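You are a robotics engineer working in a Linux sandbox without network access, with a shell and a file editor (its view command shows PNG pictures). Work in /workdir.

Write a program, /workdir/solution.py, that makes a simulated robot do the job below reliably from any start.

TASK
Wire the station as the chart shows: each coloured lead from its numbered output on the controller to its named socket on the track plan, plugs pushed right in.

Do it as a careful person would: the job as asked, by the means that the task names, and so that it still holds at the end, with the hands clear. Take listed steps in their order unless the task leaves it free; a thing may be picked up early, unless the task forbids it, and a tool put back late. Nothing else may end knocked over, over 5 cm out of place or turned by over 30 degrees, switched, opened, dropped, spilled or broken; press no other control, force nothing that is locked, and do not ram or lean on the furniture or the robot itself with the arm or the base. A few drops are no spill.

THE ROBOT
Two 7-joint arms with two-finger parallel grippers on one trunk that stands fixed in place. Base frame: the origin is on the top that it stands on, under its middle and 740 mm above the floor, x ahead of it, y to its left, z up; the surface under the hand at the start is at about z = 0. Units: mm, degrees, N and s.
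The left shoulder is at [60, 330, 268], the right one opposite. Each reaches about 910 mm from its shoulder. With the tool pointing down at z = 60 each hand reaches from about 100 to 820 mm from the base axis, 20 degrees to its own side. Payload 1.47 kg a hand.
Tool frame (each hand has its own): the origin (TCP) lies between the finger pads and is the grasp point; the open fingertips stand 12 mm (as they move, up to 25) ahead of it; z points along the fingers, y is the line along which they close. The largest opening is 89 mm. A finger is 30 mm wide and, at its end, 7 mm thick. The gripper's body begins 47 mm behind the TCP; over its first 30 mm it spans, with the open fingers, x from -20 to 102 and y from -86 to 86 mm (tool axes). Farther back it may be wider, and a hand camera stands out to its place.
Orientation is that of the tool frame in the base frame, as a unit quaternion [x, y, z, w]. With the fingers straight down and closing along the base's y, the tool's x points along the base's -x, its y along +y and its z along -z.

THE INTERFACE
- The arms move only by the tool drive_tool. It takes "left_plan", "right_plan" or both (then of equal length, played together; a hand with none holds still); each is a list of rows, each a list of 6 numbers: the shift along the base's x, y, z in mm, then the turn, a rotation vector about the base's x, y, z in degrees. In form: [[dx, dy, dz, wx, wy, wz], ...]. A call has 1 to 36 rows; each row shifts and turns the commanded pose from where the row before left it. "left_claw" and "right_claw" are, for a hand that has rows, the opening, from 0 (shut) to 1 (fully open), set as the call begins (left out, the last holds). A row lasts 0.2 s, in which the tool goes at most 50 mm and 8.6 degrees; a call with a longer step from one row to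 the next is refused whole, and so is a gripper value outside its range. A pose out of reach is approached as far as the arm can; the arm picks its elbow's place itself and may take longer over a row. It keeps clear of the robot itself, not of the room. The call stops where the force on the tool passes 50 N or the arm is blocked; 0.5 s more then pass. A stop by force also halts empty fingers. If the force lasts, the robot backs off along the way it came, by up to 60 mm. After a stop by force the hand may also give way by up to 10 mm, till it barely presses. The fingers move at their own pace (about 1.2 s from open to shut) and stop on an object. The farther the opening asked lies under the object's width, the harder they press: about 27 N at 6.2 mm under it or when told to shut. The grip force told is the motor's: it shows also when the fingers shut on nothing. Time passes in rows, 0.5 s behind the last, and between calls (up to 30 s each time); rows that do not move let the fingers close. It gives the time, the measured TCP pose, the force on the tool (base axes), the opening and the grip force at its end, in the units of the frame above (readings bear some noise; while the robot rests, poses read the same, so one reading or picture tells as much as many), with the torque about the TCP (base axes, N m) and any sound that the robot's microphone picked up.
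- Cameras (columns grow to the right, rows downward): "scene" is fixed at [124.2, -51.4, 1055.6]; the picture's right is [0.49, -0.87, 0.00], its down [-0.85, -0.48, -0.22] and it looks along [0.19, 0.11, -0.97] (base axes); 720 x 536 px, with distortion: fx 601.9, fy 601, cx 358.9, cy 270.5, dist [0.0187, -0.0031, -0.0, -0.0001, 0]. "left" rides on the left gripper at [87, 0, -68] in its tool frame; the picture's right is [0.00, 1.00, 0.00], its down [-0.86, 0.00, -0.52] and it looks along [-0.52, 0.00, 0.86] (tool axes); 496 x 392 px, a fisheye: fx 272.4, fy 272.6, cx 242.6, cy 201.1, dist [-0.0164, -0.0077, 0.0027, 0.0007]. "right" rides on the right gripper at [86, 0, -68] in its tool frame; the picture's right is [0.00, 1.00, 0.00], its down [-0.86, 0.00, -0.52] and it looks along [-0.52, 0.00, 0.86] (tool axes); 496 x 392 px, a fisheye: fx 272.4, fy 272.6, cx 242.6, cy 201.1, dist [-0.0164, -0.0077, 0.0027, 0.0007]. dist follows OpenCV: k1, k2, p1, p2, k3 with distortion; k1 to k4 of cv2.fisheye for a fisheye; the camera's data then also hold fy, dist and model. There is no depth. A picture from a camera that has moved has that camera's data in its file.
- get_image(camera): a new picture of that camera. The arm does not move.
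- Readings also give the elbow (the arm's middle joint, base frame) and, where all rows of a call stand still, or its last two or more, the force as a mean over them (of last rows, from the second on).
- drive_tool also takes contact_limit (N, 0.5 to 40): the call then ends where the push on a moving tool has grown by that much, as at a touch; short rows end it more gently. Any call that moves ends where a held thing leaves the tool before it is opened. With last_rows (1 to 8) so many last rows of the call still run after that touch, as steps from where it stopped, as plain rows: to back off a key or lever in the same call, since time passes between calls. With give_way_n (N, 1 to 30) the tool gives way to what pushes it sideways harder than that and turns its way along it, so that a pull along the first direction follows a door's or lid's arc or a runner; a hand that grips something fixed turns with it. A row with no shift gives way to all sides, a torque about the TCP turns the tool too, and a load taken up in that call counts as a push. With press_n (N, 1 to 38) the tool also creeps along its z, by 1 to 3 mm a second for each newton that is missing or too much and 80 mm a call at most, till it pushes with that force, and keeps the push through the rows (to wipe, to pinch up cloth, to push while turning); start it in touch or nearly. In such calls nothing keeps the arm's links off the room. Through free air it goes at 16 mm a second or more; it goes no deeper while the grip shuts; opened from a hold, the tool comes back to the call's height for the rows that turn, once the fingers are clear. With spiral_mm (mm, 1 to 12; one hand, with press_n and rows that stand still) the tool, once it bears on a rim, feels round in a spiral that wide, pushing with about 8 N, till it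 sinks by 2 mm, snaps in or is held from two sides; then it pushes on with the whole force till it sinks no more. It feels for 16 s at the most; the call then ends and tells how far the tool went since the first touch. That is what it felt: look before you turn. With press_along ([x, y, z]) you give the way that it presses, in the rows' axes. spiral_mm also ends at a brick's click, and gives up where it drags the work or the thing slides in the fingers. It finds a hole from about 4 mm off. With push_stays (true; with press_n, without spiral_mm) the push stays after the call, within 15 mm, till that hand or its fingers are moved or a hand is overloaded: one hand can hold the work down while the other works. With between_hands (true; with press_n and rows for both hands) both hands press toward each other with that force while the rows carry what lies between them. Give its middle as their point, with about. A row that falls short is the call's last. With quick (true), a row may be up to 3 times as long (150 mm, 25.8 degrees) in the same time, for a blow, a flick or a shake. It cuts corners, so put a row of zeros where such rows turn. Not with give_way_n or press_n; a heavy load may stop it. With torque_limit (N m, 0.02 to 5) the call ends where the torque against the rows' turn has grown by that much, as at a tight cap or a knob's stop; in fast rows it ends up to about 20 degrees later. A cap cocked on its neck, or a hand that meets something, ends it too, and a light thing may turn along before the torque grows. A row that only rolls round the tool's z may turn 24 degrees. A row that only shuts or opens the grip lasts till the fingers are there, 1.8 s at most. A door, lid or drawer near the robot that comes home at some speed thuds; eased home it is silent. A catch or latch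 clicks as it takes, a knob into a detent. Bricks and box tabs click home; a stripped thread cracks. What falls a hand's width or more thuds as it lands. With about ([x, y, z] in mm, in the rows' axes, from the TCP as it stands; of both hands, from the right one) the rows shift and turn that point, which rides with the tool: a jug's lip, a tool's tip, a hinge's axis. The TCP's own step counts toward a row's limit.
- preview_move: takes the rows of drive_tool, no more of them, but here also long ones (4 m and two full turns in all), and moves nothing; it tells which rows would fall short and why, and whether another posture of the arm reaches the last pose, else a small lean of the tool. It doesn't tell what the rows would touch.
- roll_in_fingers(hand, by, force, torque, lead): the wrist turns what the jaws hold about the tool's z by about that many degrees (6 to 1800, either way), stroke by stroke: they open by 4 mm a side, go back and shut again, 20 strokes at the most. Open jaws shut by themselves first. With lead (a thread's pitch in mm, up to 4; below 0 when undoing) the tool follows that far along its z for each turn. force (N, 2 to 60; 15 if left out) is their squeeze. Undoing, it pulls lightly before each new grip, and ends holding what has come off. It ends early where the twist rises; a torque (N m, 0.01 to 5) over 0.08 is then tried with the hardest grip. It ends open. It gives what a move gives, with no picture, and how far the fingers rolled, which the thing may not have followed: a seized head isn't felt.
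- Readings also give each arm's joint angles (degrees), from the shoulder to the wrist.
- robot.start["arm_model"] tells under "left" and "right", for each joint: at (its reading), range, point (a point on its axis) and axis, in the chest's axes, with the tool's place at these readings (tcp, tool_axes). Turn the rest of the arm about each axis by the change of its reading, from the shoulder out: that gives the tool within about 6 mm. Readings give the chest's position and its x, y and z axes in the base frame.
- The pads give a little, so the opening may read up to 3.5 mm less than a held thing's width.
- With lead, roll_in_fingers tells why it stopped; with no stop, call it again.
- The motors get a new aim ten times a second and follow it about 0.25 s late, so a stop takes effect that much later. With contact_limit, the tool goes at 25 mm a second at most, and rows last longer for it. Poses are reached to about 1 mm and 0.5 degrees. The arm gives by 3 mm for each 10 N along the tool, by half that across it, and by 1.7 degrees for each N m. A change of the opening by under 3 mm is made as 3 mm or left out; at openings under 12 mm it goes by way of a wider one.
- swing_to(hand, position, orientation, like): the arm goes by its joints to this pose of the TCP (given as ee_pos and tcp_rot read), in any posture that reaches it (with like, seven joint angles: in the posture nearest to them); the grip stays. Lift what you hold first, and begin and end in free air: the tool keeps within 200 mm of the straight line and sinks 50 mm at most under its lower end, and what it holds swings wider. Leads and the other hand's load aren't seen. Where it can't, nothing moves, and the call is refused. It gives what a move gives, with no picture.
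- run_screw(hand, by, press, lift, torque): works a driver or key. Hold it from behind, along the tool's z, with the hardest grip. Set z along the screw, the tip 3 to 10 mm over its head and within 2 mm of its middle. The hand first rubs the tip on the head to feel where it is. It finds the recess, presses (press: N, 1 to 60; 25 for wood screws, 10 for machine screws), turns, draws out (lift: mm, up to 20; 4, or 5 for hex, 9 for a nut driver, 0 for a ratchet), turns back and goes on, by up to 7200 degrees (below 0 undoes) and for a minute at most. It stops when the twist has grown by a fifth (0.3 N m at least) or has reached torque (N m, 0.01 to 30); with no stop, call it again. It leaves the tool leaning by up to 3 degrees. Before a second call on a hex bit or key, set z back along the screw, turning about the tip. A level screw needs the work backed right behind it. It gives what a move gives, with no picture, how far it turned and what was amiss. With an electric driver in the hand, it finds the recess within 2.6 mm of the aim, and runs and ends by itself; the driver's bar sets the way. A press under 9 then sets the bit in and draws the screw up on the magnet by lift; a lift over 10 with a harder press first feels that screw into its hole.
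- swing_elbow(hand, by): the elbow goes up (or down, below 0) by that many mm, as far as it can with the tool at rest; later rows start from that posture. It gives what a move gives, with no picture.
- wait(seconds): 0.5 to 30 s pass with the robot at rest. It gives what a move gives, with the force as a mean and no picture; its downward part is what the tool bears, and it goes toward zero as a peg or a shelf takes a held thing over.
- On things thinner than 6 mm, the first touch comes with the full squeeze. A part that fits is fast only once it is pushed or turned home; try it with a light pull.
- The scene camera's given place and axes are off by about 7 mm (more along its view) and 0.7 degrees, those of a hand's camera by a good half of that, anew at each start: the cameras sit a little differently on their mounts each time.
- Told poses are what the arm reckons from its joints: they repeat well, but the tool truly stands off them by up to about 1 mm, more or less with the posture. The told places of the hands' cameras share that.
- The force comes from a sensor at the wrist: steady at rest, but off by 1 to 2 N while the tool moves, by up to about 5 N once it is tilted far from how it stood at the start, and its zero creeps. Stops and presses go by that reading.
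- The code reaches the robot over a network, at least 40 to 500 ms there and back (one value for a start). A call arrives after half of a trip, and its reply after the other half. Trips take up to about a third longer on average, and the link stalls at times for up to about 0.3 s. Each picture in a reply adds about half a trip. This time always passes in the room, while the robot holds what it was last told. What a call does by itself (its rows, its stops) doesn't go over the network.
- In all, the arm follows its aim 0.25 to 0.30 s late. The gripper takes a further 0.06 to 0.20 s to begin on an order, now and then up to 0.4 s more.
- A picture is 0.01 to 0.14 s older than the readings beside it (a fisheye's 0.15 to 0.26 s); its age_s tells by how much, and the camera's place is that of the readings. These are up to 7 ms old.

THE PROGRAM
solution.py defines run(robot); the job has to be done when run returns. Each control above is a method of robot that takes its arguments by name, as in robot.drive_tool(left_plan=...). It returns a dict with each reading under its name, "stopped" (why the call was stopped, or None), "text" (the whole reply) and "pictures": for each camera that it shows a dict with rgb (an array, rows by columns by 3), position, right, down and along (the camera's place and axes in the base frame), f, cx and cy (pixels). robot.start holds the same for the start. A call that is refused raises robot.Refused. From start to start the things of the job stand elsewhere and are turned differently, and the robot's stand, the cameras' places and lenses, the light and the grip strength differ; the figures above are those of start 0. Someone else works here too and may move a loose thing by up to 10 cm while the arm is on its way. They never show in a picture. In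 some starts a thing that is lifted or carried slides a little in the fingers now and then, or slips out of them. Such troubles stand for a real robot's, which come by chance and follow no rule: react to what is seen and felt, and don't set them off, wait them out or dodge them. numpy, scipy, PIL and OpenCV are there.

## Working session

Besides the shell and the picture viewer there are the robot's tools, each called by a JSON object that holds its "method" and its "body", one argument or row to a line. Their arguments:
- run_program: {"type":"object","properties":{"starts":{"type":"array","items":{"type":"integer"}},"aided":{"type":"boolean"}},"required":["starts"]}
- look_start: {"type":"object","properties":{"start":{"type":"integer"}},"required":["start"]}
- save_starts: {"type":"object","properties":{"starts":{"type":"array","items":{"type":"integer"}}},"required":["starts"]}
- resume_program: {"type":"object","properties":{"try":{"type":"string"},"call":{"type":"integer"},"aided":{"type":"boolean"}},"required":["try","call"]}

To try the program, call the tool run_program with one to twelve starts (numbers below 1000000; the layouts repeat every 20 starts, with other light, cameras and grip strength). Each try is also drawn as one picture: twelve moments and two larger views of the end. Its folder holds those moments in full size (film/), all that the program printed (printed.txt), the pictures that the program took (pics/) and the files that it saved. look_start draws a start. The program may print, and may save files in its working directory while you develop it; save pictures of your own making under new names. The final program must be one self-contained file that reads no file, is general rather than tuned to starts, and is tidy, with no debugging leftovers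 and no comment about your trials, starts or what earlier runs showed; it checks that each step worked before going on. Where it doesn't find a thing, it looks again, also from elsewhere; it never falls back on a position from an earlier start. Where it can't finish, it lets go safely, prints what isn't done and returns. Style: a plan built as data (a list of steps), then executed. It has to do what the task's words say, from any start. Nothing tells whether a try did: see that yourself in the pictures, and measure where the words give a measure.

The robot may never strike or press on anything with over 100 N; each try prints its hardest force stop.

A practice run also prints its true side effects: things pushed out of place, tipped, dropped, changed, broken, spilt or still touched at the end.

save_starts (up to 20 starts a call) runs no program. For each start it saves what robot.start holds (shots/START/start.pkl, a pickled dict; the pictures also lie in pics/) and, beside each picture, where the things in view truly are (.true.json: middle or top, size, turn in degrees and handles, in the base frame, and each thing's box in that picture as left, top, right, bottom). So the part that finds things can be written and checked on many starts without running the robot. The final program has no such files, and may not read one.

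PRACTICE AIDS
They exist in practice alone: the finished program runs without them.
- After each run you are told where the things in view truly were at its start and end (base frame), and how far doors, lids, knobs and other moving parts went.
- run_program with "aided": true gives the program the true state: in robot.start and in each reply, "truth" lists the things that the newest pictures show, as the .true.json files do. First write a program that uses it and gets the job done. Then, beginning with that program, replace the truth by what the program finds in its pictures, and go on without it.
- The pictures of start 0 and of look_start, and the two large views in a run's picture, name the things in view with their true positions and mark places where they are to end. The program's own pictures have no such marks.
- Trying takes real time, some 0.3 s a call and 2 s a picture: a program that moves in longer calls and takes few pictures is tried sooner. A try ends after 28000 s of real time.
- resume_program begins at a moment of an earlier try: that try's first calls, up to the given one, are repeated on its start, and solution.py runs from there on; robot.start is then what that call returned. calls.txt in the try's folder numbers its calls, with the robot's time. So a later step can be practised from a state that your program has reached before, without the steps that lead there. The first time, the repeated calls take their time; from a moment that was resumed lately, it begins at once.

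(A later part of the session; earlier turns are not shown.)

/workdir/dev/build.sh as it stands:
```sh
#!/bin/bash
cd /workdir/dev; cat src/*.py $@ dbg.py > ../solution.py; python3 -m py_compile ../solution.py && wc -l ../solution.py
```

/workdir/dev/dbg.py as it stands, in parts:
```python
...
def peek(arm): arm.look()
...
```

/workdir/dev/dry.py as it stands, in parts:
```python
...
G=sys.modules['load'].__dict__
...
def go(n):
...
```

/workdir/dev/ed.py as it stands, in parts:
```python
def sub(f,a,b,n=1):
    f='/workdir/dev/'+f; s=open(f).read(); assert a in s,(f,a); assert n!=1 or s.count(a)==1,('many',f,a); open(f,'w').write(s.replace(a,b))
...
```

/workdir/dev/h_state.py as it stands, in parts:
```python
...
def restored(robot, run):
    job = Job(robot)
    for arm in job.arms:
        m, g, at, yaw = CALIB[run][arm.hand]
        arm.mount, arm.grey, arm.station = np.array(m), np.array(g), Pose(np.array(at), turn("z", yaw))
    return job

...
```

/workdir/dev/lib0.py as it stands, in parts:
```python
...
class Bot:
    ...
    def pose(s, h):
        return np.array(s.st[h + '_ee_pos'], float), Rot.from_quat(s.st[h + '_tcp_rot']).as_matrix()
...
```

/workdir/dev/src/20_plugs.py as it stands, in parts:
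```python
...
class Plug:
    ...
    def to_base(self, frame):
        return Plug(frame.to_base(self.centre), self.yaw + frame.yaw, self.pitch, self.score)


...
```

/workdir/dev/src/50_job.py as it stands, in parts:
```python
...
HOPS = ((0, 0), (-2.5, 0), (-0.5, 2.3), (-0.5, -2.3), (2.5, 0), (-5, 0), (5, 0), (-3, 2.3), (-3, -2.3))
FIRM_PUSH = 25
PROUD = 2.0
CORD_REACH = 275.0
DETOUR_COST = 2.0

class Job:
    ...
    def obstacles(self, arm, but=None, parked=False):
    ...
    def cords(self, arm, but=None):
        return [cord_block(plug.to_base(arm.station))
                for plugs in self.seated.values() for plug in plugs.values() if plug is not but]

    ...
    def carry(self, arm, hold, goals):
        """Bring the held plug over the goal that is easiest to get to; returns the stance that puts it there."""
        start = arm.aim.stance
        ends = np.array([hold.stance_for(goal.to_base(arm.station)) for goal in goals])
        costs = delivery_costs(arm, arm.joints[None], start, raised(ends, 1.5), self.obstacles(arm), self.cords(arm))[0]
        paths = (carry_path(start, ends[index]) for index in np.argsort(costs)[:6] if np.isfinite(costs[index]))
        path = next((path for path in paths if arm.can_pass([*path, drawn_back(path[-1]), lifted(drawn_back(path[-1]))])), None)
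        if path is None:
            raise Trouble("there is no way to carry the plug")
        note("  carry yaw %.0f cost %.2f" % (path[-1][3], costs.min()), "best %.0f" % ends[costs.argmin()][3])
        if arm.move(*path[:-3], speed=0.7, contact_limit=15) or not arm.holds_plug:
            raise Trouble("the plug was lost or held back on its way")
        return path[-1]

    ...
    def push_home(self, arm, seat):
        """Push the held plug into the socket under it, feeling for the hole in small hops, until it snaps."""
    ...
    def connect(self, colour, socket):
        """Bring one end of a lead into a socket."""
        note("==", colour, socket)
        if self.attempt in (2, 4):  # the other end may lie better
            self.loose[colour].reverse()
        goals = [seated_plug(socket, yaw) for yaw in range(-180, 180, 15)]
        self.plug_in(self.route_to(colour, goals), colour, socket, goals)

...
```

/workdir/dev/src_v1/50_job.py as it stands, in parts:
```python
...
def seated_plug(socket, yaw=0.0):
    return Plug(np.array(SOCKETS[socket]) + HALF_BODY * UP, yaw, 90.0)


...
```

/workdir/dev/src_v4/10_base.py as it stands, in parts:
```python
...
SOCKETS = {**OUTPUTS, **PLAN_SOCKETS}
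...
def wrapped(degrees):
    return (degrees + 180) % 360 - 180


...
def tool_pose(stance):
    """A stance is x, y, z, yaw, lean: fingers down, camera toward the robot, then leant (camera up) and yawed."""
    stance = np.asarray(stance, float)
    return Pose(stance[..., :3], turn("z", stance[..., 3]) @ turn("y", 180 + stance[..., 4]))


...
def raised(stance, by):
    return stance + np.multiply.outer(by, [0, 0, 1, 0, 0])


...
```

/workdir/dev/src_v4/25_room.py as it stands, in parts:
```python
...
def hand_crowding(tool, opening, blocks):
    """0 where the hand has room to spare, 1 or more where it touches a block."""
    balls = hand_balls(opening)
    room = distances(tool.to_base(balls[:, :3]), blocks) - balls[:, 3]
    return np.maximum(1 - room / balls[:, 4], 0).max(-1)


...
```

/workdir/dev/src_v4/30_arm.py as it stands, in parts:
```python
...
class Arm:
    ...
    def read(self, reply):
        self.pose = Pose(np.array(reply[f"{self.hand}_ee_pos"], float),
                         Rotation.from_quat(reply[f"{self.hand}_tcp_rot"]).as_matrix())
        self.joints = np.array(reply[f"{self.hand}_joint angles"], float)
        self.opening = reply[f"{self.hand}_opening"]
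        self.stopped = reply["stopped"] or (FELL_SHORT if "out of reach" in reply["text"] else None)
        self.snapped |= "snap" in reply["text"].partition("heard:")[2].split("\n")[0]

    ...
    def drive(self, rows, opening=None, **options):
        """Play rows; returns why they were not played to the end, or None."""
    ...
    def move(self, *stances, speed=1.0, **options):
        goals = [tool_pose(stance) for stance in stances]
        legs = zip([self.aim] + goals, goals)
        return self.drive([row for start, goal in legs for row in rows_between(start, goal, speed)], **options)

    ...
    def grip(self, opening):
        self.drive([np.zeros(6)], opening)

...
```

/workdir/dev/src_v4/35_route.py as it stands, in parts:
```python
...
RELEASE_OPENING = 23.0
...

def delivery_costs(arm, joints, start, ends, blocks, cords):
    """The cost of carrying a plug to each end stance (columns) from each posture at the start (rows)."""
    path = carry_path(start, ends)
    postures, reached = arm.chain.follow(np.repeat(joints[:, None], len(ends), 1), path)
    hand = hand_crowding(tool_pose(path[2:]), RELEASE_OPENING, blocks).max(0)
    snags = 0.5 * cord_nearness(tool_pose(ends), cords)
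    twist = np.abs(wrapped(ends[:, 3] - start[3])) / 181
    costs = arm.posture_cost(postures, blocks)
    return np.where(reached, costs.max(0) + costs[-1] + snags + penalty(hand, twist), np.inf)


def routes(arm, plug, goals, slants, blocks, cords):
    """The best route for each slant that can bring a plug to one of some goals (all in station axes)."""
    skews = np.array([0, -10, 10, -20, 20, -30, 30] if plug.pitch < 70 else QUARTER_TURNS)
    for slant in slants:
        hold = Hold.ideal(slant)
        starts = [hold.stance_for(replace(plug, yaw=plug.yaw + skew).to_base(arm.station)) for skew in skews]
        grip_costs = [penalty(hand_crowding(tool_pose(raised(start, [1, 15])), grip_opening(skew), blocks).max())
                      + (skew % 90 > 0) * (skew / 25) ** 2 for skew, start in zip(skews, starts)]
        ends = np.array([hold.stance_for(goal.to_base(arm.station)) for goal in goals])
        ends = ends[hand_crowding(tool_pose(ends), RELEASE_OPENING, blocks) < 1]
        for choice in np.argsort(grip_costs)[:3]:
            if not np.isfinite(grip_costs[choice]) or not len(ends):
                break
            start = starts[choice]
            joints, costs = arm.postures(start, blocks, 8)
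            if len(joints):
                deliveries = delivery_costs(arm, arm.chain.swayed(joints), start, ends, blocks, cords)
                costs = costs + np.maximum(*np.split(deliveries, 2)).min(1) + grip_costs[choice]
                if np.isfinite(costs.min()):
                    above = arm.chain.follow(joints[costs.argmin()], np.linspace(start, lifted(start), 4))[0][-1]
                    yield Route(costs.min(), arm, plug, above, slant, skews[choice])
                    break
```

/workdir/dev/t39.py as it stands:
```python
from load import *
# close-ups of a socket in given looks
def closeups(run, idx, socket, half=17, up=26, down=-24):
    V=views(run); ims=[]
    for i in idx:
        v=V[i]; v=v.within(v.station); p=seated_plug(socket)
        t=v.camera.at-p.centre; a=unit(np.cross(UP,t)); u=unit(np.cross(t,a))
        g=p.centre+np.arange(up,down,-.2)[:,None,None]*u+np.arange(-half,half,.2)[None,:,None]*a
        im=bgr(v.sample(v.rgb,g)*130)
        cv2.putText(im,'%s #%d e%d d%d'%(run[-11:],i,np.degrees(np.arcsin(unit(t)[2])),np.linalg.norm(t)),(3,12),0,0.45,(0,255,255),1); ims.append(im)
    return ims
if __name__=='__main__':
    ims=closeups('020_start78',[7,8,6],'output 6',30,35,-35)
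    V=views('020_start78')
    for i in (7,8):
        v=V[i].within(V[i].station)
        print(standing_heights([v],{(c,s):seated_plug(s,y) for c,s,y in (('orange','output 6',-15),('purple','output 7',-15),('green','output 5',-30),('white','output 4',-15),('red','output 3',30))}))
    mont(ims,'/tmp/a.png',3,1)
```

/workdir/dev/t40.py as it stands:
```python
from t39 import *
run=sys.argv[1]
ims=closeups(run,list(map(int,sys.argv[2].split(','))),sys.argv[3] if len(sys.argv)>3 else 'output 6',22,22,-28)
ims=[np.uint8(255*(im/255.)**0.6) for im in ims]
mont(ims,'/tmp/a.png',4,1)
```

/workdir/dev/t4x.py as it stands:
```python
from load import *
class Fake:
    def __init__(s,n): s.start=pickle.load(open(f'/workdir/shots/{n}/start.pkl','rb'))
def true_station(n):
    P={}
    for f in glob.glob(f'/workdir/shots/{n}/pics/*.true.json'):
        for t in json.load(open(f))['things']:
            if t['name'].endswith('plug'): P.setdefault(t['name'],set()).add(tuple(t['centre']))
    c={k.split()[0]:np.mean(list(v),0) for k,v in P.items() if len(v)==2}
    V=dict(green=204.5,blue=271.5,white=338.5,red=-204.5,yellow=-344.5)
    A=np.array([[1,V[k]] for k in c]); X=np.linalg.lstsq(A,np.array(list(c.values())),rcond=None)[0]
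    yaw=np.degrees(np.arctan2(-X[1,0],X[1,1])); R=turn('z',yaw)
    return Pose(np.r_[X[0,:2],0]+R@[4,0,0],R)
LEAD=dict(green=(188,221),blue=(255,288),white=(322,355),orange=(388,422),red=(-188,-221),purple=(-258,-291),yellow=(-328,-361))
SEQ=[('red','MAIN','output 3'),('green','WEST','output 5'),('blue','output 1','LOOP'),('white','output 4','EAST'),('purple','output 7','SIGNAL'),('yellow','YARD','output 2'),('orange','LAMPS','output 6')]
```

View /tmp/a.png

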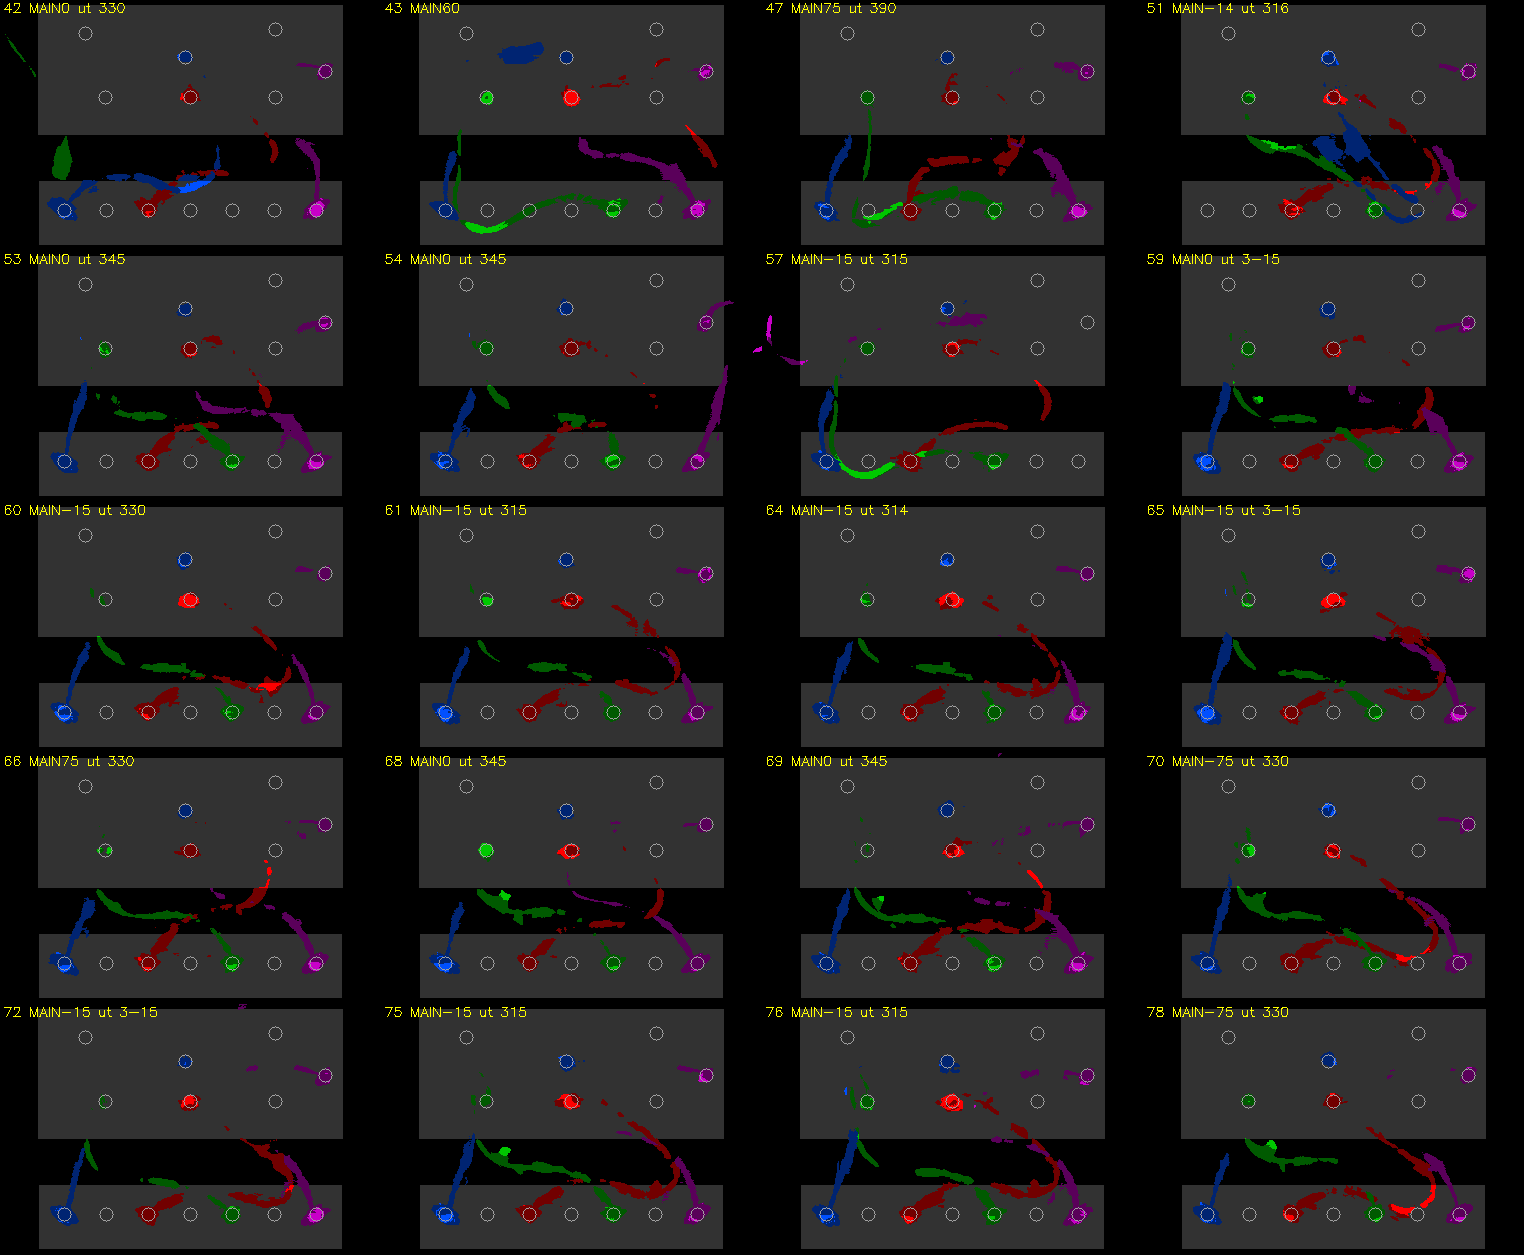

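```bash
cd /workdir/dev; cat > t43.py <<'EOF'
import glob,re,sys
K=['MAIN','output 3','WEST','output 5','LOOP','output 1','SIGNAL','output 7','EAST','output 4','YARD','output 2','LAMPS','output 6']
print('      '+' '.join('%6s'%k[-6:] for k in K))
for d in sorted(glob.glob(f'/workdir/runs/{sys.argv[1]}')):
    Y={}; sy=0
    for l in open(d+'/trace.txt'):
        if l.startswith('station'): sy=float(l.split(']')[1].split()[0]); sx=l.split('[')[1].split()[0]
        if l.startswith('== '): s=l[3:].strip().split(' ',1)[1]
        if re.match(r'[lr] \d',l): hand=l[0]
        if l.startswith('  carry yaw'): y=float(l.split()[2])
        if 'push 2' in l and 'SNAP' in l and s not in Y: Y[s]='%s%4d'%(hand,round((y-sy+180)%360-180))
    print(d[-11:-8][1:],d[-2:],' '.join('%6s'%Y.get(k,'') for k in K),sx)
EOF
python3 t43.py '01[78]*'
```

```text
        MAIN tput 3   WEST tput 5   LOOP tput 1 SIGNAL tput 7   EAST tput 4   YARD tput 2  LAMPS tput 6
17 42  r   0  r  30                r -90  l  15  l  45  r -45  r -15  l  15  r -75  l  15  l -30  r -30 256.3
17 43  l  60         l  75  r -30  l   0  l  60  l  45  l  15  r -60  l   0  l  75  l  60  l  15  l  30 2.081e+02
17 47  l  75  r  90  r   0  r -45  l -60  l  60  r  15  l  15  r   0  l -15  r -75  r  15  l  15  r-165 1.838e+02
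17 51  r -15  r  15  r -45  l -31  r-120  l  14  l  44  l -16  r -60  l  14  r -75  l  14  l -46  l  -1 2.558e+02
17 53  l   0  l  45  r -45  l  15  l -60  r  15  l  45  l   0  l -60  l  30  l  75  l 165  l -45  l   0 215.3
17 54  r   0  l  45  r -45  r -90  l -75  r -15  r -60  r -45  r -75  r  15  r -75  r -15  l -60  r-165 183.4
17 57  r -15  r  15  l  75  l  15  r -75  l  75  l  45  r   0  r -75  l  15  l  75         l  15  l -15 278.4
17 59  r   0  r -15  r -45  l  15  r-120  r  15  l  45  l   0  l -60  l  30  r -75  r   0  l -45  r-165 218.2
18 60  r -15  l  30  r -45  l -30  r-120  l  15  l  45  l -15  r -60  l  15  r -75  l  30  l -45  r -30 2.51e+02
18 61  r -15  l  15  r -45  l -30  r-120  l  30  l  45  l   0  r   0  l  15  r -75  r  15  l -45  r -15 262.5
18 64  r -15  l  14  r -45  l -31  l -61  l  14  l  44  l -16  r -60  l  -1  r -75  l  14  l -61  r -30 2.684e+02
18 65  r -15  r -15  r -45  l  15  r-120  r  15  l  45  l   0  l -60  l  30  r -75  r   0  l -45  r   0 223.1
18 66  r  75  l  30  r -45  r -30  r-105  l  45  l  45  r -15  r -75  l   0  r -75  l  30  l  15  r   0 2.726e+02
18 68  l   0  l  45  r -45  r -15  r-120  l  60  l  45  l  15  r   0  l   0  r-105  l  30  l 105  l -15 2.549e+02
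18 69  r   0  l  45  r -45  l  15  r-105  r   0  l  45  l -15  r -75  l  15  r -75  r -15  l -45  r -15 2.327e+02
18 70  r -75  l  30  r -45  l   0  r-105  r   0  l  45  l -15  r -60  l  15  r -75  l  30  l -60  r -30 2.45e+02
18 72  r -15  r -15  r -45  l  15  r-105  r   0  l  45  l   0  r -75  l  30  r -75  r   0  l -45  l  15 2.334e+02
18 75  r -15  r  15  l -45  l -15  r-105  l  15  l  45  l -15  r -60  l   0  r -75  l  15  l -45  r -30 2.66e+02
18 76  r -15  l  15  r -45  l -30  r-120  l  15  l  45  r -30  r -60  l   0  r -75  l  15  l -60  r -30 277.6
18 78  r -75  r  30  r -45  r -30  r-105  r   0  l  45  l -15  r -75  l -15  r -75  l  15  l -45  r -15 2.552e+02
```

```bash
cd /workdir/dev; cat dry.py; for r in 66 70 78 68; do grep -E "^==|^[lr] [0-9]|carry" ../runs/018_start$r/trace.txt | head -12; echo; done
```

```text
# kinematic dry run: python3 dry.py starts...
from load import *
from t4x import true_station
import load
G=sys.modules['load'].__dict__
OUT=[]
def _note(*a):
    s=' '.join(str(x) for x in a)
    if s.startswith(('==','TROUBLE','  carry','l ','r ')) or s=='': OUT.append(s)
G['note']=_note; G['peek']=lambda a: None
class Fake:
    Refused=RuntimeError
    def __init__(s,n): s.start=pickle.load(open(f'/workdir/shots/{n}/start.pkl','rb'))
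def sw(self,j): self.joints=j; self.pose=self.aim=self.chain.forward(j)[0]; self.stopped=None
def dr(self,rows,opening=None,**o):
    if opening is not None: self.opening=max(opening,12)
    if o.get('contact_limit') in (3.5,9,16,25) and len(rows)>0 and self.opening==12:
        if o['contact_limit']==16: self.snapped=True
        return 'stop'
    for r in rows:
        self.aim=self.aim.stepped(r); self.joints,ok=self.chain.solve(self.joints,self.aim,4)
        if not ok: OUT.append('TROUBLE unreachable row')
    self.pose=self.aim
class FV:
    def within(s,f): return s
    def remounted(s,m): return s
Arm.swing=sw; Arm.drive=dr; Arm.look=lambda s: (OUT.append('LOOK'+s.hand[0]) if abs(s.pose.stance[4]+30)<1 and s.pose.at[2]>160 else 0, FV())[1]
V0={'green':188,'blue':255,'white':322,'orange':386,'red':-188,'purple':-258,'yellow':-328}
CH={"blue": ("output 1", "LOOP"), "yellow": ("output 2", "YARD"), "red": ("output 3", "MAIN"),"white": ("output 4", "EAST"), "green": ("output 5", "WEST"), "orange": ("output 6", "LAMPS"),"purple": ("output 7", "SIGNAL")}
def go(n):
    S=true_station(n); OUT.clear()
    G['find_station']=lambda v:S; G['calibrate']=lambda v,s:(np.zeros(6),S); G['board_grey']=lambda v,s:np.ones(3); G['read_chart']=lambda v,s:CH
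    G['spot_socket']=lambda *a:None; G['standing_heights']=lambda v,p:{k:0 for k in p}; Arm.can_pass=lambda *a:True; G['fit_plug']=lambda v,c,e,f:replace(e,score=1)
    def fp(views,colour,near,reach,count,known):
        v=V0[colour]; P=[Plug(np.array([-5,v+np.sign(v)*k,18.]),0,0,0.9) for k in (0,33)][2-count:]
        return [p for p in P if np.linalg.norm((p.centre-near)[:2])<reach]
    G['find_plugs']=fp
    t=time.time(); run(Fake(n))
    s=''
    for l in OUT:
        if l.startswith('=='): s+=' '+l[3:5]+':'
        elif l.startswith('TROUBLE'): s+='['+l[8:]+']'
        elif l.startswith('  carry'): s+='/'+l.split()[2]
        elif l.startswith('LOOK'): s+=l[4].upper()
        elif l: s+=''.join(l.split()[:2])[:4]
        else: s+='none'
    print(n,'%.0fs'%(time.time()-t),s)
for n in sys.argv[1:]: go(int(n))
== green WEST
r 0.21 s42 k0 | l 0.24 s42 k0 | l 0.31 s35 k0 | l 0.93 s30 k0
  carry yaw -47 cost 0.06 best -47
== green output 5
r 0.13 s42 k0 | r 0.13 s35 k0 | r 0.16 s30 k0 | l 0.21 s35 k0
  carry yaw -32 cost 0.00 best -32
== red MAIN
r 0.25 s42 k0 | l 0.27 s42 k0 | r 0.30 s35 k0 | l 0.34 s35 k0
  carry yaw 73 cost 0.17 best 73
== red output 3
l 1.87 s42 k20 | r 2.37 s42 k20
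  carry yaw 28 cost 0.12 best 28

== red MAIN
r 0.24 s42 k0 | r 0.25 s35 k0 | l 0.25 s35 k0 | l 0.29 s42 k0
  carry yaw -75 cost 0.17 best -75
== red output 3
l 0.11 s42 k0 | r 0.30 s42 k0 | l 0.31 s35 k-10 | r 0.34 s35 k-10
  carry yaw 30 cost 0.00 best 30
== green WEST
r 0.17 s42 k0 | l 0.25 s42 k0 | r 0.30 s35 k0 | l 0.32 s35 k0
  carry yaw -45 cost 0.06 best -45
== green output 5
l 0.08 s35 k0 | l 0.10 s42 k0 | r 0.26 s30 k0 | r 0.26 s35 k0
  carry yaw -0 cost 0.02 best -0

== red MAIN
r 0.26 s42 k0 | r 0.31 s35 k0 | l 0.31 s42 k0 | l 0.36 s35 k0
  carry yaw -80 cost 0.17 best -80
== red output 3
r 0.10 s42 k0 | l 0.11 s42 k0 | r 0.30 s35 k-10 | l 0.30 s35 k-10
  carry yaw 25 cost 0.05 best 25
== green WEST
r 0.17 s42 k0 | l 0.19 s42 k0 | r 0.30 s35 k0 | l 0.31 s35 k0
  carry yaw -50 cost 0.06 best -50
== green output 5
r 0.18 s42 k0 | r 0.22 s35 k0 | l 0.23 s42 k0 | r 0.28 s30 k0
  carry yaw -35 cost 0.08 best -35

== red MAIN
l 0.19 s35 k0 | l 0.26 s42 k0 | r 0.31 s42 k0 | r 0.31 s35 k0
  carry yaw -1 cost 0.00 best -1
== red output 3
l 0.09 s42 k0 | r 0.09 s42 k0 | l 0.09 s35 k0 | r 0.11 s35 k0
  carry yaw 44 cost 0.00 best 44
== green WEST
r 0.20 s42 k0 | l 0.70 s42 k0 | l 0.75 s35 k0 | l 1.30 s30 k0
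  carry yaw -46 cost 0.06 best -46
== green output 5
r 0.14 s35 k0 | r 0.14 s42 k0 | l 0.21 s42 k0 | l 0.23 s35 k0
  carry yaw -16 cost 0.01 best -16
```

```bash
cd /workdir/dev; cp -r src src_v4b; cp src_v4/50_job.py src/50_job.py; nproc; python3 - <<'EOF'
from ed import *
print(open('ed.py').read())
EOF
diff src_v4/20_plugs.py src/20_plugs.py; for f in 10_base 22_chart 25_room 30_arm 35_route; do diff src_v4/$f.py src/$f.py; done
```

```text
2
def sub(f,a,b,n=1):
    f='/workdir/dev/'+f; s=open(f).read(); assert a in s,(f,a); assert n!=1 or s.count(a)==1,('many',f,a); open(f,'w').write(s.replace(a,b))
def between(f,a,b,new):
    f='/workdir/dev/'+f; s=open(f).read(); i=s.index(a); j=s.index(b,i) if b else len(s); open(f,'w').write(s[:i]+new+s[j:])

180a181,187
> def cord_points(view, place):
>     """The points round a socket, from its middle, at which a cord shows, if it lies there."""
>     grid = level_grid(place + 2 * UP, 16, 16, 0.5)
>     likeness = np.max([colour_likeness(view.rgb, colour) for colour in COLOURS], 0) * view.clear()
>     return grid[cv2.morphologyEx(view.sample(np.float32(likeness), grid), cv2.MORPH_OPEN, np.ones((4, 4))) > 0.5] - place
> 
> 
188,189d194
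<     _, saturation, value = cv2.split(cv2.cvtColor(view.rgb, cv2.COLOR_RGB2HSV))
<     pale = ramp(value, 0.55, 0.95) * ramp(saturation, 0.42, 0.32)  # a white plug stands out only from dark ground
191c196
<     for colour, own in {**likenesses, "white": pale}.items():
---
>     for colour, own in likenesses.items():
192a198,199
>         if colour == "white":  # a standing white plug can be told only from dark ground
>             own = np.maximum(ramp(view.rgb.max(2), 0.5, 0.85), others)
220c227
<     return {key: heights[sum(fit).argmax()] if np.max(fit) > 0.1 else np.inf for key, fit in fits.items()}
---
>     return {key: heights[sum(fit).argmax()] if np.max(fit) > 0.08 else np.inf for key, fit in fits.items()}
```

```bash
cd /workdir/dev; python3 - <<'EOF'
from ed import *
sub('src/35_route.py','''        ends = ends[hand_crowding(tool_pose(ends), RELEASE_OPENING, blocks) < 1]
''','''        roomy = hand_crowding(tool_pose(ends), RELEASE_OPENING, blocks) < 1
        ends, scores = ends[roomy], np.array([goal.score for goal in goals])[roomy]
''')
sub('src/35_route.py','start, ends, blocks, cords)\n                costs = costs','start, ends, blocks, cords) - scores\n                costs = costs')
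sub('src/50_job.py','''self.obstacles(arm), self.cords(arm))[0]
''','''self.obstacles(arm), self.cords(arm))[0]
        costs -= [goal.score for goal in goals]
''')
sub('src/50_job.py','''        goals = [seated_plug(socket, yaw) for yaw in range(-180, 180, 15)]
''','''        goals = [replace(seated_plug(socket, yaw), score=-(wrapped(yaw - TIDY_YAW) / YAWSPAN) ** 2) for yaw in range(-180, 180, 15)]
''')
sub('src/50_job.py','FIRM_PUSH = 25\n','FIRM_PUSH = 25\nTIDY_YAW = -15  # near this yaw of its plugs, a slack cord hangs between the boxes and off their sockets\nYAWSPAN = 150\n')
sub('dry.py',"s+='/'+l.split()[2]","s+='/%-4d'%(15*round(wrapped(float(l.split()[2])-S.yaw)/15))")
sub('dry.py',"elif l.startswith('LOOK'): s+=l[4].upper()","elif l.startswith('LOOK'): pass")
sub('dry.py',"for n in sys.argv[1:]: go(int(n))","""for n in sys.argv[1:]:
    if '=' in n: G[n.split('=')[0]]=float(n.split('=')[1])
    else: go(int(n))""")
sub('dry.py',"s+=' '+l[3:5]+':'","s+=' '+l.split()[-1][:2]+':'")
sub('dry.py',"s+=''.join(l.split()[:2])[:4]","s+=''.join(l.split()[:2])[:4].replace('0.','.')")
EOF
(python3 dry.py YAWSPAN=150 0 1 2 3 4 5 6 7 8 9 > /tmp/d1.txt &  python3 dry.py YAWSPAN=150 10 11 12 13 14 15 16 17 18 19 > /tmp/d2.txt; wait); cat /tmp/d1.txt /tmp/d2.txt | grep -v wired
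```

```text
0 25s  MA:r.1/-15  3:r.0/-30  WE:l.1/-15  5:l.0/0    1:r.1/0    LO:r.6/0    7:l.3/-15  SI:r.2/-60  4:l.1/15   EA:l.4/-60  YA:r.8/-30  2:r.0/-15  LA:l.4/-45  6:l.2/-15 
1 23s  MA:r.2/-15  3:r.0/-15  WE:r.2/-45  5:l.0/-15  1:r.3/0    LO:l.6/0    7:l.1/-15  SI:r.2/-60  4:l.1/0    EA:l.3/0    YA:r.8/-75  2:r.0/0    LA:l.2/-45  6:l.2/0   
2 24s  MA:r.1/-15  3:r.0/-30  WE:r.2/-45  5:l.0/0    1:r.1/0    LO:l.5/0    7:l.3/-15  SI:r.2/-60  4:l.1/15   EA:l.4/0    YA:r.8/-75  2:r.0/-15  LA:l.3/-45  6:l.2/-15 
3 24s  MA:l.2/15   3:r.0/0    WE:r.2/-15  5:r.3/-30  1:l1.3/60   LO:l.6/75   7:l.1/15   SI:l.2/15   4:l.4/0    EA:l.4/0    YA:l.9/-15  2:r.3/0    LA:l.3/15   6:l.8/30  
4 23s  MA:r.2/0    3:r.1/-15  WE:l.1/-15  5:l.0/-15  1:l.0/15   LO:l.6/0    7:l.3/-15  SI:r.2/-60  4:l.0/-15  EA:l.5/0    YA:r.8/-30  2:r.0/-15  LA:l.2/-60  6:l.2/-15 
5 22s  MA:r.1/-15  3:r.0/-15  WE:r.2/-45  5:l.0/15   1:r.1/15   LO:l.6/0    7:l.1/-15  SI:r.2/-60  4:l.5/30   EA:l.2/0    YA:r.7/-75  2:r.1/0    LA:l.3/-45  6:l.2/0   
6 22s  MA:r.1/-15  3:r.1/45   WE:r.2/-45  5:l.1/0    1:l.8/45   LO:l.8/0    7:r.0/-15  SI:l.2/15   4:l.2/15   EA:l.4/45   YA:r.7/-75  2:r.1/0    LA:l.4/15   6:l.3/15  
7 24s  MA:l.2/0    3:r.6/75   WE:r.2/-15  5:l.3/45   1:l1.4/45   LO:l.5/0    7:l.2/15   SI:l.2/15   4:l.8/-15  EA:l.2/0    YA:l.9/-15  2:r.2/0    LA:l.4/15   6:l1.1/15  
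8 21s  MA:l.2/0    3:r.0/0    WE:r.2/-45  5:l.1/30   1:r.9/15   LO:l.5/0    7:r.1/-30  SI:l.2/15   4:l.3/0    EA:l.4/0    YA:r.7/-75  2:r.1/15   LA:l.4/15   6:l.5/15  
9 21s  MA:r.1/-15  3:r.0/-30  WE:r.2/-45  5:l.0/0    1:r.1/0    LO:l.5/0    7:l.3/-15  SI:r.2/-60  4:l.1/15   EA:l.5/0    YA:r.7/-75  2:r.1/-15  LA:l.3/-60  6:l.2/0   
10 23s  MA:r.2/-15  3:r.0/-30  WE:l.1/-15  5:l.0/0    1:r.1/0    LO:l.5/0    7:l.3/-15  SI:r.3/-45  4:l.1/15   EA:l.4/0    YA:r.8/-75  2:r.0/-15  LA:l.3/-60  6:l.2/0   
11 23s  MA:r.1/-15  3:r.0/-15  WE:l.1/-15  5:l.0/0    1:r.1/0    LO:r.6/0    7:l.3/-15  SI:r.2/-60  4:l.1/15   EA:l.4/0    YA:r.8/-30  2:r.0/-15  LA:l.2/-45  6:l.2/-15 
12 23s  MA:l.2/-15  3:r.0/-15  WE:r.2/-45  5:l.0/15   1:r.1/0    LO:l.5/0    7:l.1/0    SI:r.2/-60  4:l.3/30   EA:l.2/0    YA:r.8/-75  2:r.0/0    LA:l.3/-45  6:l.2/0   
13 23s  MA:l.2/-15  3:r.0/-15  WE:r.2/-45  5:l.0/15   1:r.1/15   LO:l.5/0    7:l.1/-15  SI:r.2/-60  4:l.4/30   EA:l.3/0    YA:r.7/-75  2:r.1/0    LA:l.4/-45  6:l.2/0   
14 25s  MA:r.1/-15  3:r.1/-45  WE:r.2/-45  5:l.6/0    1:r.2/-15  LO:l.5/0    7:r1.1/-45  SI:r.3/-60  4:l.2/15   EA:l.3/0    YA:r.7/-75  2:r.2/-15  LA:l.2/-60  6:l.3/-15 
15 22s  MA:r.2/-15  3:r.0/-15  WE:l.1/-45  5:l.0/-15  1:l.1/15   LO:l.7/-60  7:l.3/-15  SI:r.2/-60  4:l.1/-15  EA:l.4/0    YA:r.8/-75  2:r.0/-15  LA:l.4/-45  6:l.2/-15 
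16 22s  MA:r.2/-15  3:r.0/-15  WE:l.1/-15  5:l.0/-15  1:l.1/15   LO:l.6/75   7:l.3/-15  SI:r.3/15   4:l.1/-15  EA:l.4/0    YA:r.8/-75  2:r.0/-15  LA:l.2/-60  6:l.2/-15 
17 20s  MA:r.2/-15  3:r.0/0    WE:l.9/45   5:l.1/0    1:l1.2/60   LO:l.5/0    7:r.0/-15  SI:l.2/15   4:l.4/15   EA:l.2/0    YA:l1.0/-15  2:r.6/0    LA:l.4/-60  6:l.8/0   
18 22s  MA:r.1/-15  3:r.0/-15  WE:r.2/-45  5:l.0/15   1:r.1/0    LO:l.7/-60  7:l.3/-15  SI:r.2/-60  4:l.3/-15  EA:l.4/0    YA:r.7/-75  2:r.0/0    LA:l.2/-45  6:l.5/-15 
19 21s  MA:r.2/-15  3:r.0/-15  WE:r.2/-45  5:l.0/15   1:r.1/15   LO:l.6/0    7:l.1/-15  SI:r.2/-60  4:l.5/30   EA:l.2/0    YA:r.7/-75  2:r.1/0    LA:l.3/-45  6:l.2/0   
```

```bash
cd /workdir/dev; cat > h_twist.py <<'EOF'
def run(robot):
    job = restored(robot, '018_start78'); job.doubt = (0,)
    arm = job.arms[1]
    st = arm.pose.stance
    seat = np.r_[226.8, -106.6, 80.3, st[3:]]
    place = arm.station.to_base(SOCKETS['output 6'])
    def show():
        arm.grip(24); arm.move(seat, speed=0.1); peek(arm); arm.grip(0)
    for force, turns in ((15, (35, -35)), (15, (-35, 35)), (8, (35, -70, 35)), (25, (25, -50, 25))):
        arm.snapped = False
        job.push_home(arm, seat)
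        show()
        for a in turns:
            n = abs(a) // 5
            arm.drive([np.r_[0, 0, 0, 0, 0, a / n]] * n, press_n=force, press_along=[0, 0, -1], about=((place - arm.pose.at) * [1, 1, 0]).tolist())
            arm.aim = arm.pose
        show()
        arm.move(raised(seat, 25), speed=0.1)
        robot.wait(seconds=5)
        peek(arm)
EOF
./build.sh h_state.py h_twist.py
```

```text
1491 ../solution.py
```

{"method": "resume_program", "body": {
  "try": "018_start78",
  "call": 544
}}

```text
start 78: the program ran to its end; ended at 1055 s after 30 calls; force stops 0; side effects: wi orange lead a is still touched; picture: runs/022_start78/film.png
truly, at the start (base frame, mm): red lead middle [340.0, -244.0, 14.0]; red plug middle [231.0, -217.0, 18.0], turned 85.0 degrees; red plug middle [228.0, -250.0, 18.0], turned 85.0 degrees; blue lead middle [383.0, 232.0, 14.0]; blue plug middle [275.0, 258.0, 18.0], turned 85.0 degrees; blue plug middle [272.0, 225.0, 18.0], turned 85.0 degrees; yellow lead middle [327.0, -384.0, 14.0]; yellow plug middle [219.0, -357.0, 18.0], turned 85.0 degrees; yellow plug middle [216.0, -389.0, 18.0], turned 85.0 degrees; green lead middle [377.0, 165.0, 14.0]; green plug middle [269.0, 191.0, 18.0], turned 85.0 degrees; green plug middle [266.0, 158.0, 18.0], turned 85.0 degrees; white lead middle [389.0, 298.0, 14.0]; white plug middle [281.0, 325.0, 18.0], turned 85.0 degrees; white plug middle [278.0, 292.0, 18.0], turned 85.0 degrees; purple lead middle [333.0, -314.0, 14.0]
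truly, at the end (base frame, mm): red lead middle [293.0, -68.0, 70.0]; red plug middle [367.0, -40.0, 52.0], turned 8.0 degrees; red plug middle [258.0, 12.0, 61.0], turned 114.0 degrees; blue lead middle [370.0, 29.0, 69.0]; blue plug middle [407.0, -39.0, 52.0], turned -21.0 degrees; blue plug middle [266.0, 95.0, 61.0], turned 84.0 degrees; yellow lead middle [321.0, -72.0, 106.0]; yellow plug middle [427.0, -131.0, 51.0], turned 9.0 degrees; yellow plug middle [262.0, 53.0, 61.0], turned 100.0 degrees; green lead middle [331.0, 6.0, 68.0]; green plug middle [251.0, -72.0, 61.0], turned -35.0 degrees; green plug middle [375.0, 44.0, 52.0], turned 39.0 degrees; white lead middle [349.0, -55.0, 84.0]; white plug middle [359.0, -125.0, 52.0], turned 9.0 degrees; white plug middle [255.0, -30.0, 61.0], turned 70.0 degrees; purple lead middle [339.0, -119.0, 80.0]
EXC Trouble('the plug does not go in')
cpu 0 t 1055 calls 29
```

```bash
cd /workdir/dev; grep -E "push|press_n|TROUBLE|Error" ../runs/022_start78/trace.txt | cut -c1-150; sed -i "s/mont(ims,'\/tmp\/a.png',4,1)/mont(ims,'\/tmp\/a.png',6,1)/" t40.py; python3 t40.py 022_start78 0,1,2,3,4,5,6,7,8,9,10,11
```

```text
    push 3.5 short 10.3 [0.  0.4] 
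    push 9 short 6.1 [-0.2  0.2] 
    push 16 short 2.4 [-0.7  0.6] SNAP
    push 25 short -2.5 [-1.7  0.6] SNAP
   .11 t1025 r n=7 {'press_n': 15, 'about': [19.098842647936266, -6.528293258826281, -0.0]} at 227.7 -118.6 78.8 err 0.9 -12.0 -1.5/0.2 F -4.8 -4.9 16
   .12 t1027 r n=7 {'press_n': 15, 'about': [19.69884264793629, 4.271706741173716, -0.0]} at 228.5 -107.0 78.9 err 0.8 11.6 0.1/0.5 F -3.1 -3.8 15.2 o
    push 3.5 short 5.6 [ 0.2 -0.2] 
    push 9 short 1.5 [-0.1 -0. ] 
    push 16 short 0.8 [0.3 0.3] 
    push 25 short 0.2 [-0.7  0.6] 
    job.push_home(arm, seat)
  File "solution.py", line 1238, in push_homeTraceback (most recent call last):
  File "/workdir/dev/t40.py", line 3, in <module>
    ims=closeups(run,list(map(int,sys.argv[2].split(','))),sys.argv[3] if len(sys.argv)>3 else 'output 6',22,22,-28)
  File "/workdir/dev/t39.py", line 6, in closeups
    v=V[i]; v=v.within(v.station); p=seated_plug(socket)
      ~^^^
IndexError: list index out of range
```

View /tmp/a.png

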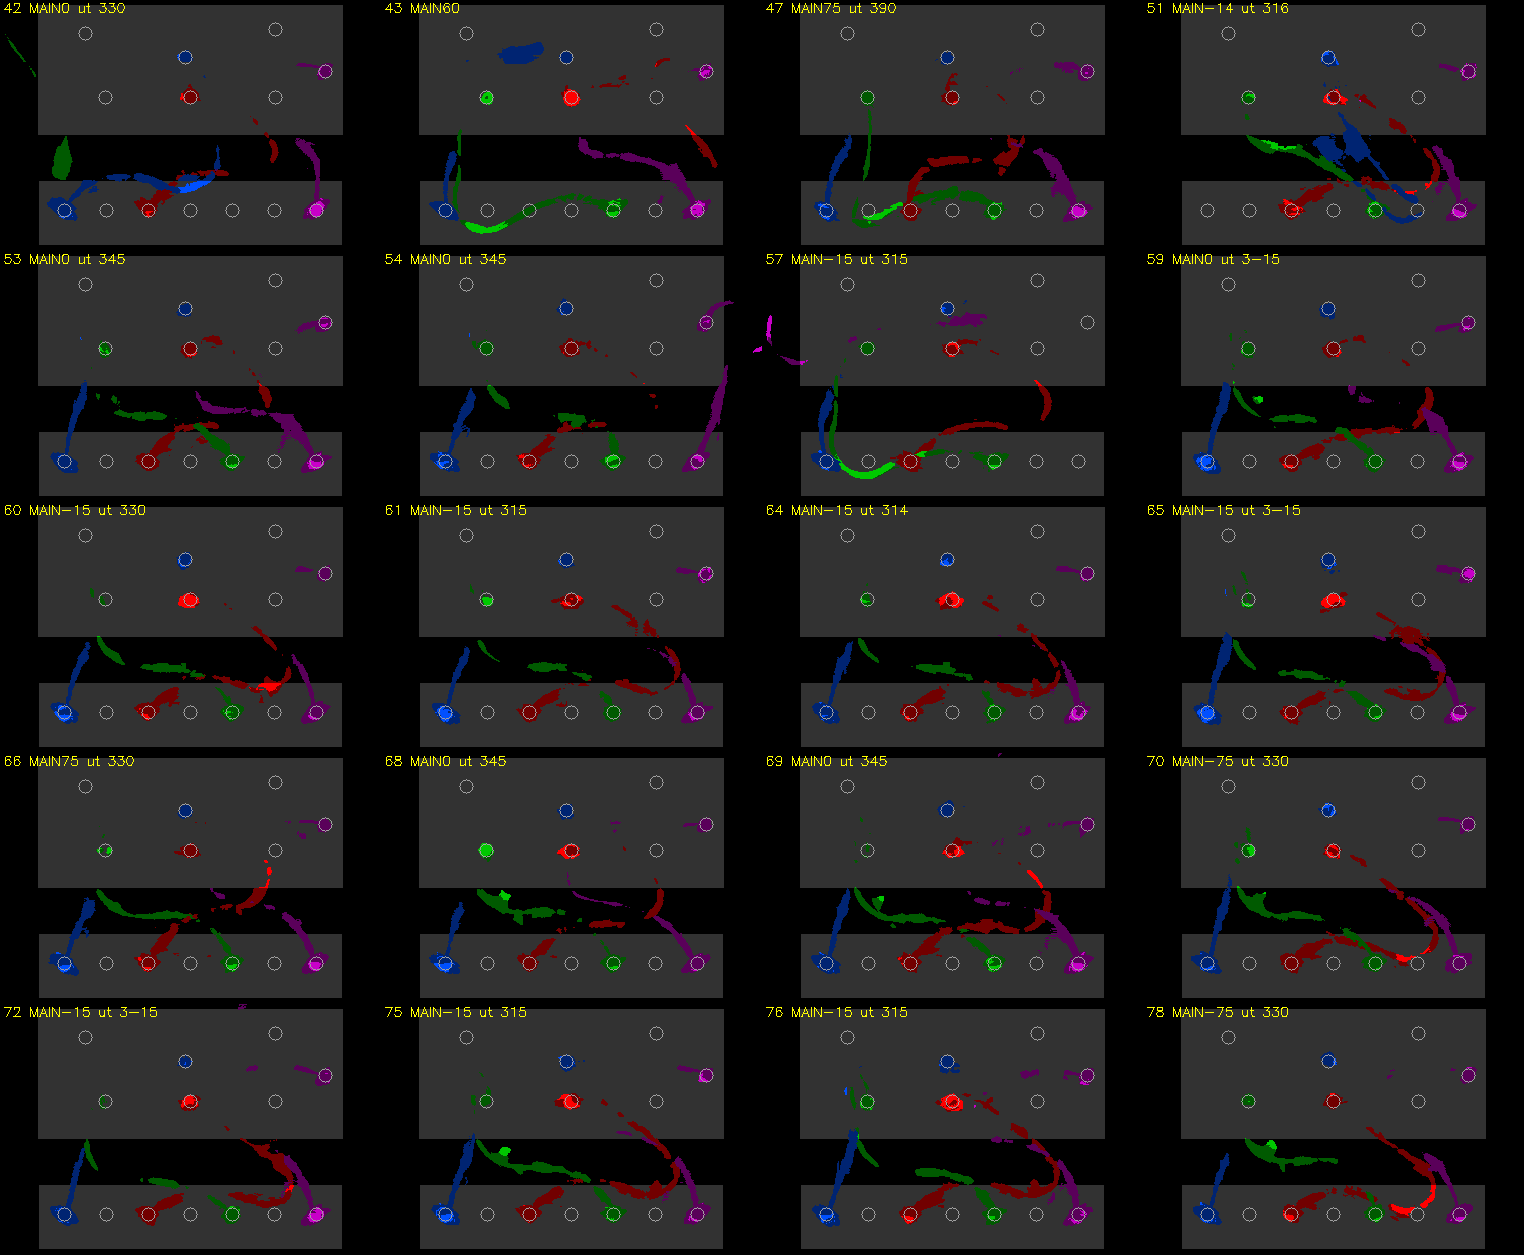

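```bash
cd /workdir/dev; cut -c1-130 ../runs/022_start78/trace.txt | sed -n 12,40p; python3 t40.py 022_start78 0,1,2,3
```

```text
   .7 t1020 r n=1  at 228.3 -108.3 79.6 err 1.5 -1.7 -0.7/0.5 F -0.5 -0.2 -0.2 op 23.9 J [77, -12, 3, 163, -54, 53, -37] 
   .9 r look #0
   .10 t1023 r n=1  at 228.3 -107.8 79.8 err 1.5 -1.2 -0.5/0.6 F -0.4 -0.1 0.1 op 12.0 J [77, -12, 3, 163, -54, 53, -37] 
   .11 t1025 r n=7 {'press_n': 15, 'about': [19.098842647936266, -6.528293258826281, -0.0]} at 227.7 -118.6 78.8 err 0.9 -12.0 -1.
      text: right joints allow a turn about the tool's z of: [220.0, -120.0]
   .12 t1027 r n=7 {'press_n': 15, 'about': [19.69884264793629, 4.271706741173716, -0.0]} at 228.5 -107.0 78.9 err 0.8 11.6 0.1/0.
      text: right joints allow a turn about the tool's z of: [210.0, -140.0]
   .13 t1029 r n=1  at 228.4 -107.1 78.9 err -0.1 -0.1 0.0/0.0 F -0.9 -0.3 -0.1 op 23.9 J [75, -12, 5, 163, -54, 53, -37] 
   .14 t1030 r n=1  at 227.6 -106.9 76.9 err 0.8 -0.3 -3.4/0.4 F 0.6 0.0 3.1 op 23.9 J [74, -11, 5, 163, -54, 52, -37] 
   .16 r look #1
   .17 t1032 r n=1  at 226.9 -106.9 77.2 err 0.1 -0.3 -3.1/0.3 F -0.6 0.1 3.6 op 12.0 J [75, -12, 5, 163, -54, 52, -36] 
   .18 t1034 r n=6  at 226.8 -107.4 100.8 err 0.0 -0.8 -4.5/0.7 F -0.7 -0.2 -0.1 op 12.0 J [75, -17, 5, 163, -50, 55, -42] 
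      text: right joints allow a turn about the tool's z of: [270.0, -130.0] heard: pop
   .20 r look #2
   .21 t1042 r n=2 {'contact_limit': 8} at 227.1 -107.5 90.8 err 0.3 -0.9 -4.5/0.5 F -0.4 -0.4 -0.1 op 12.0 J [75, -15, 5, 163, -5
   .22 t1043 r n=2  at 226.5 -106.5 93.8 err -0.0 -0.8 -4.5/0.5 F -0.4 -0.3 -0.2 op 12.0 J [75, -16, 5, 163, -51, 54, -41] 
  hop (0, 0)
   .23 t1046 r n=29 {'contact_limit': 3.5} at 226.9 -106.8 85.9 err 0.4 -1.1 27.6/0.5 F -0.9 -0.6 0.6 op 12.0 J [74, -14, 6, 163, 
    push 3.5 short 5.6 [ 0.2 -0.2] 
   .24 t1048 r n=21 {'contact_limit': 9} at 226.7 -106.6 81.8 err -0.2 0.2 23.5/0.4 F -0.2 0.1 0.8 op 12.0 J [74, -12, 6, 163, -53
    push 9 short 1.5 [-0.1 -0. ] 
   .25 t1050 r n=18 {'contact_limit': 16} at 227.2 -106.4 81.1 err 0.5 0.2 22.8/0.4 F 0.0 -0.9 2.3 op 12.0 J [74, -12, 6, 163, -53
    push 16 short 0.8 [0.3 0.3] 
   .26 t1052 r n=17 {'contact_limit': 25} at 226.4 -105.8 80.5 err -0.8 0.6 22.2/0.8 F -0.4 -1.4 3.1 op 12.0 J [74, -11, 6, 162, -
    push 25 short 0.2 [-0.7  0.6] 
   .28 r look #3
   .29 t1055 r n=4  at 226.6 -106.6 95.0 err 0.2 -0.8 -0.3/0.9 F -0.3 -0.1 -0.2 op 12.0 J [74, -16, 6, 163, -51, 54, -41] 
Traceback (most recent call last):
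  File "solution.py", line 1487, in run
```

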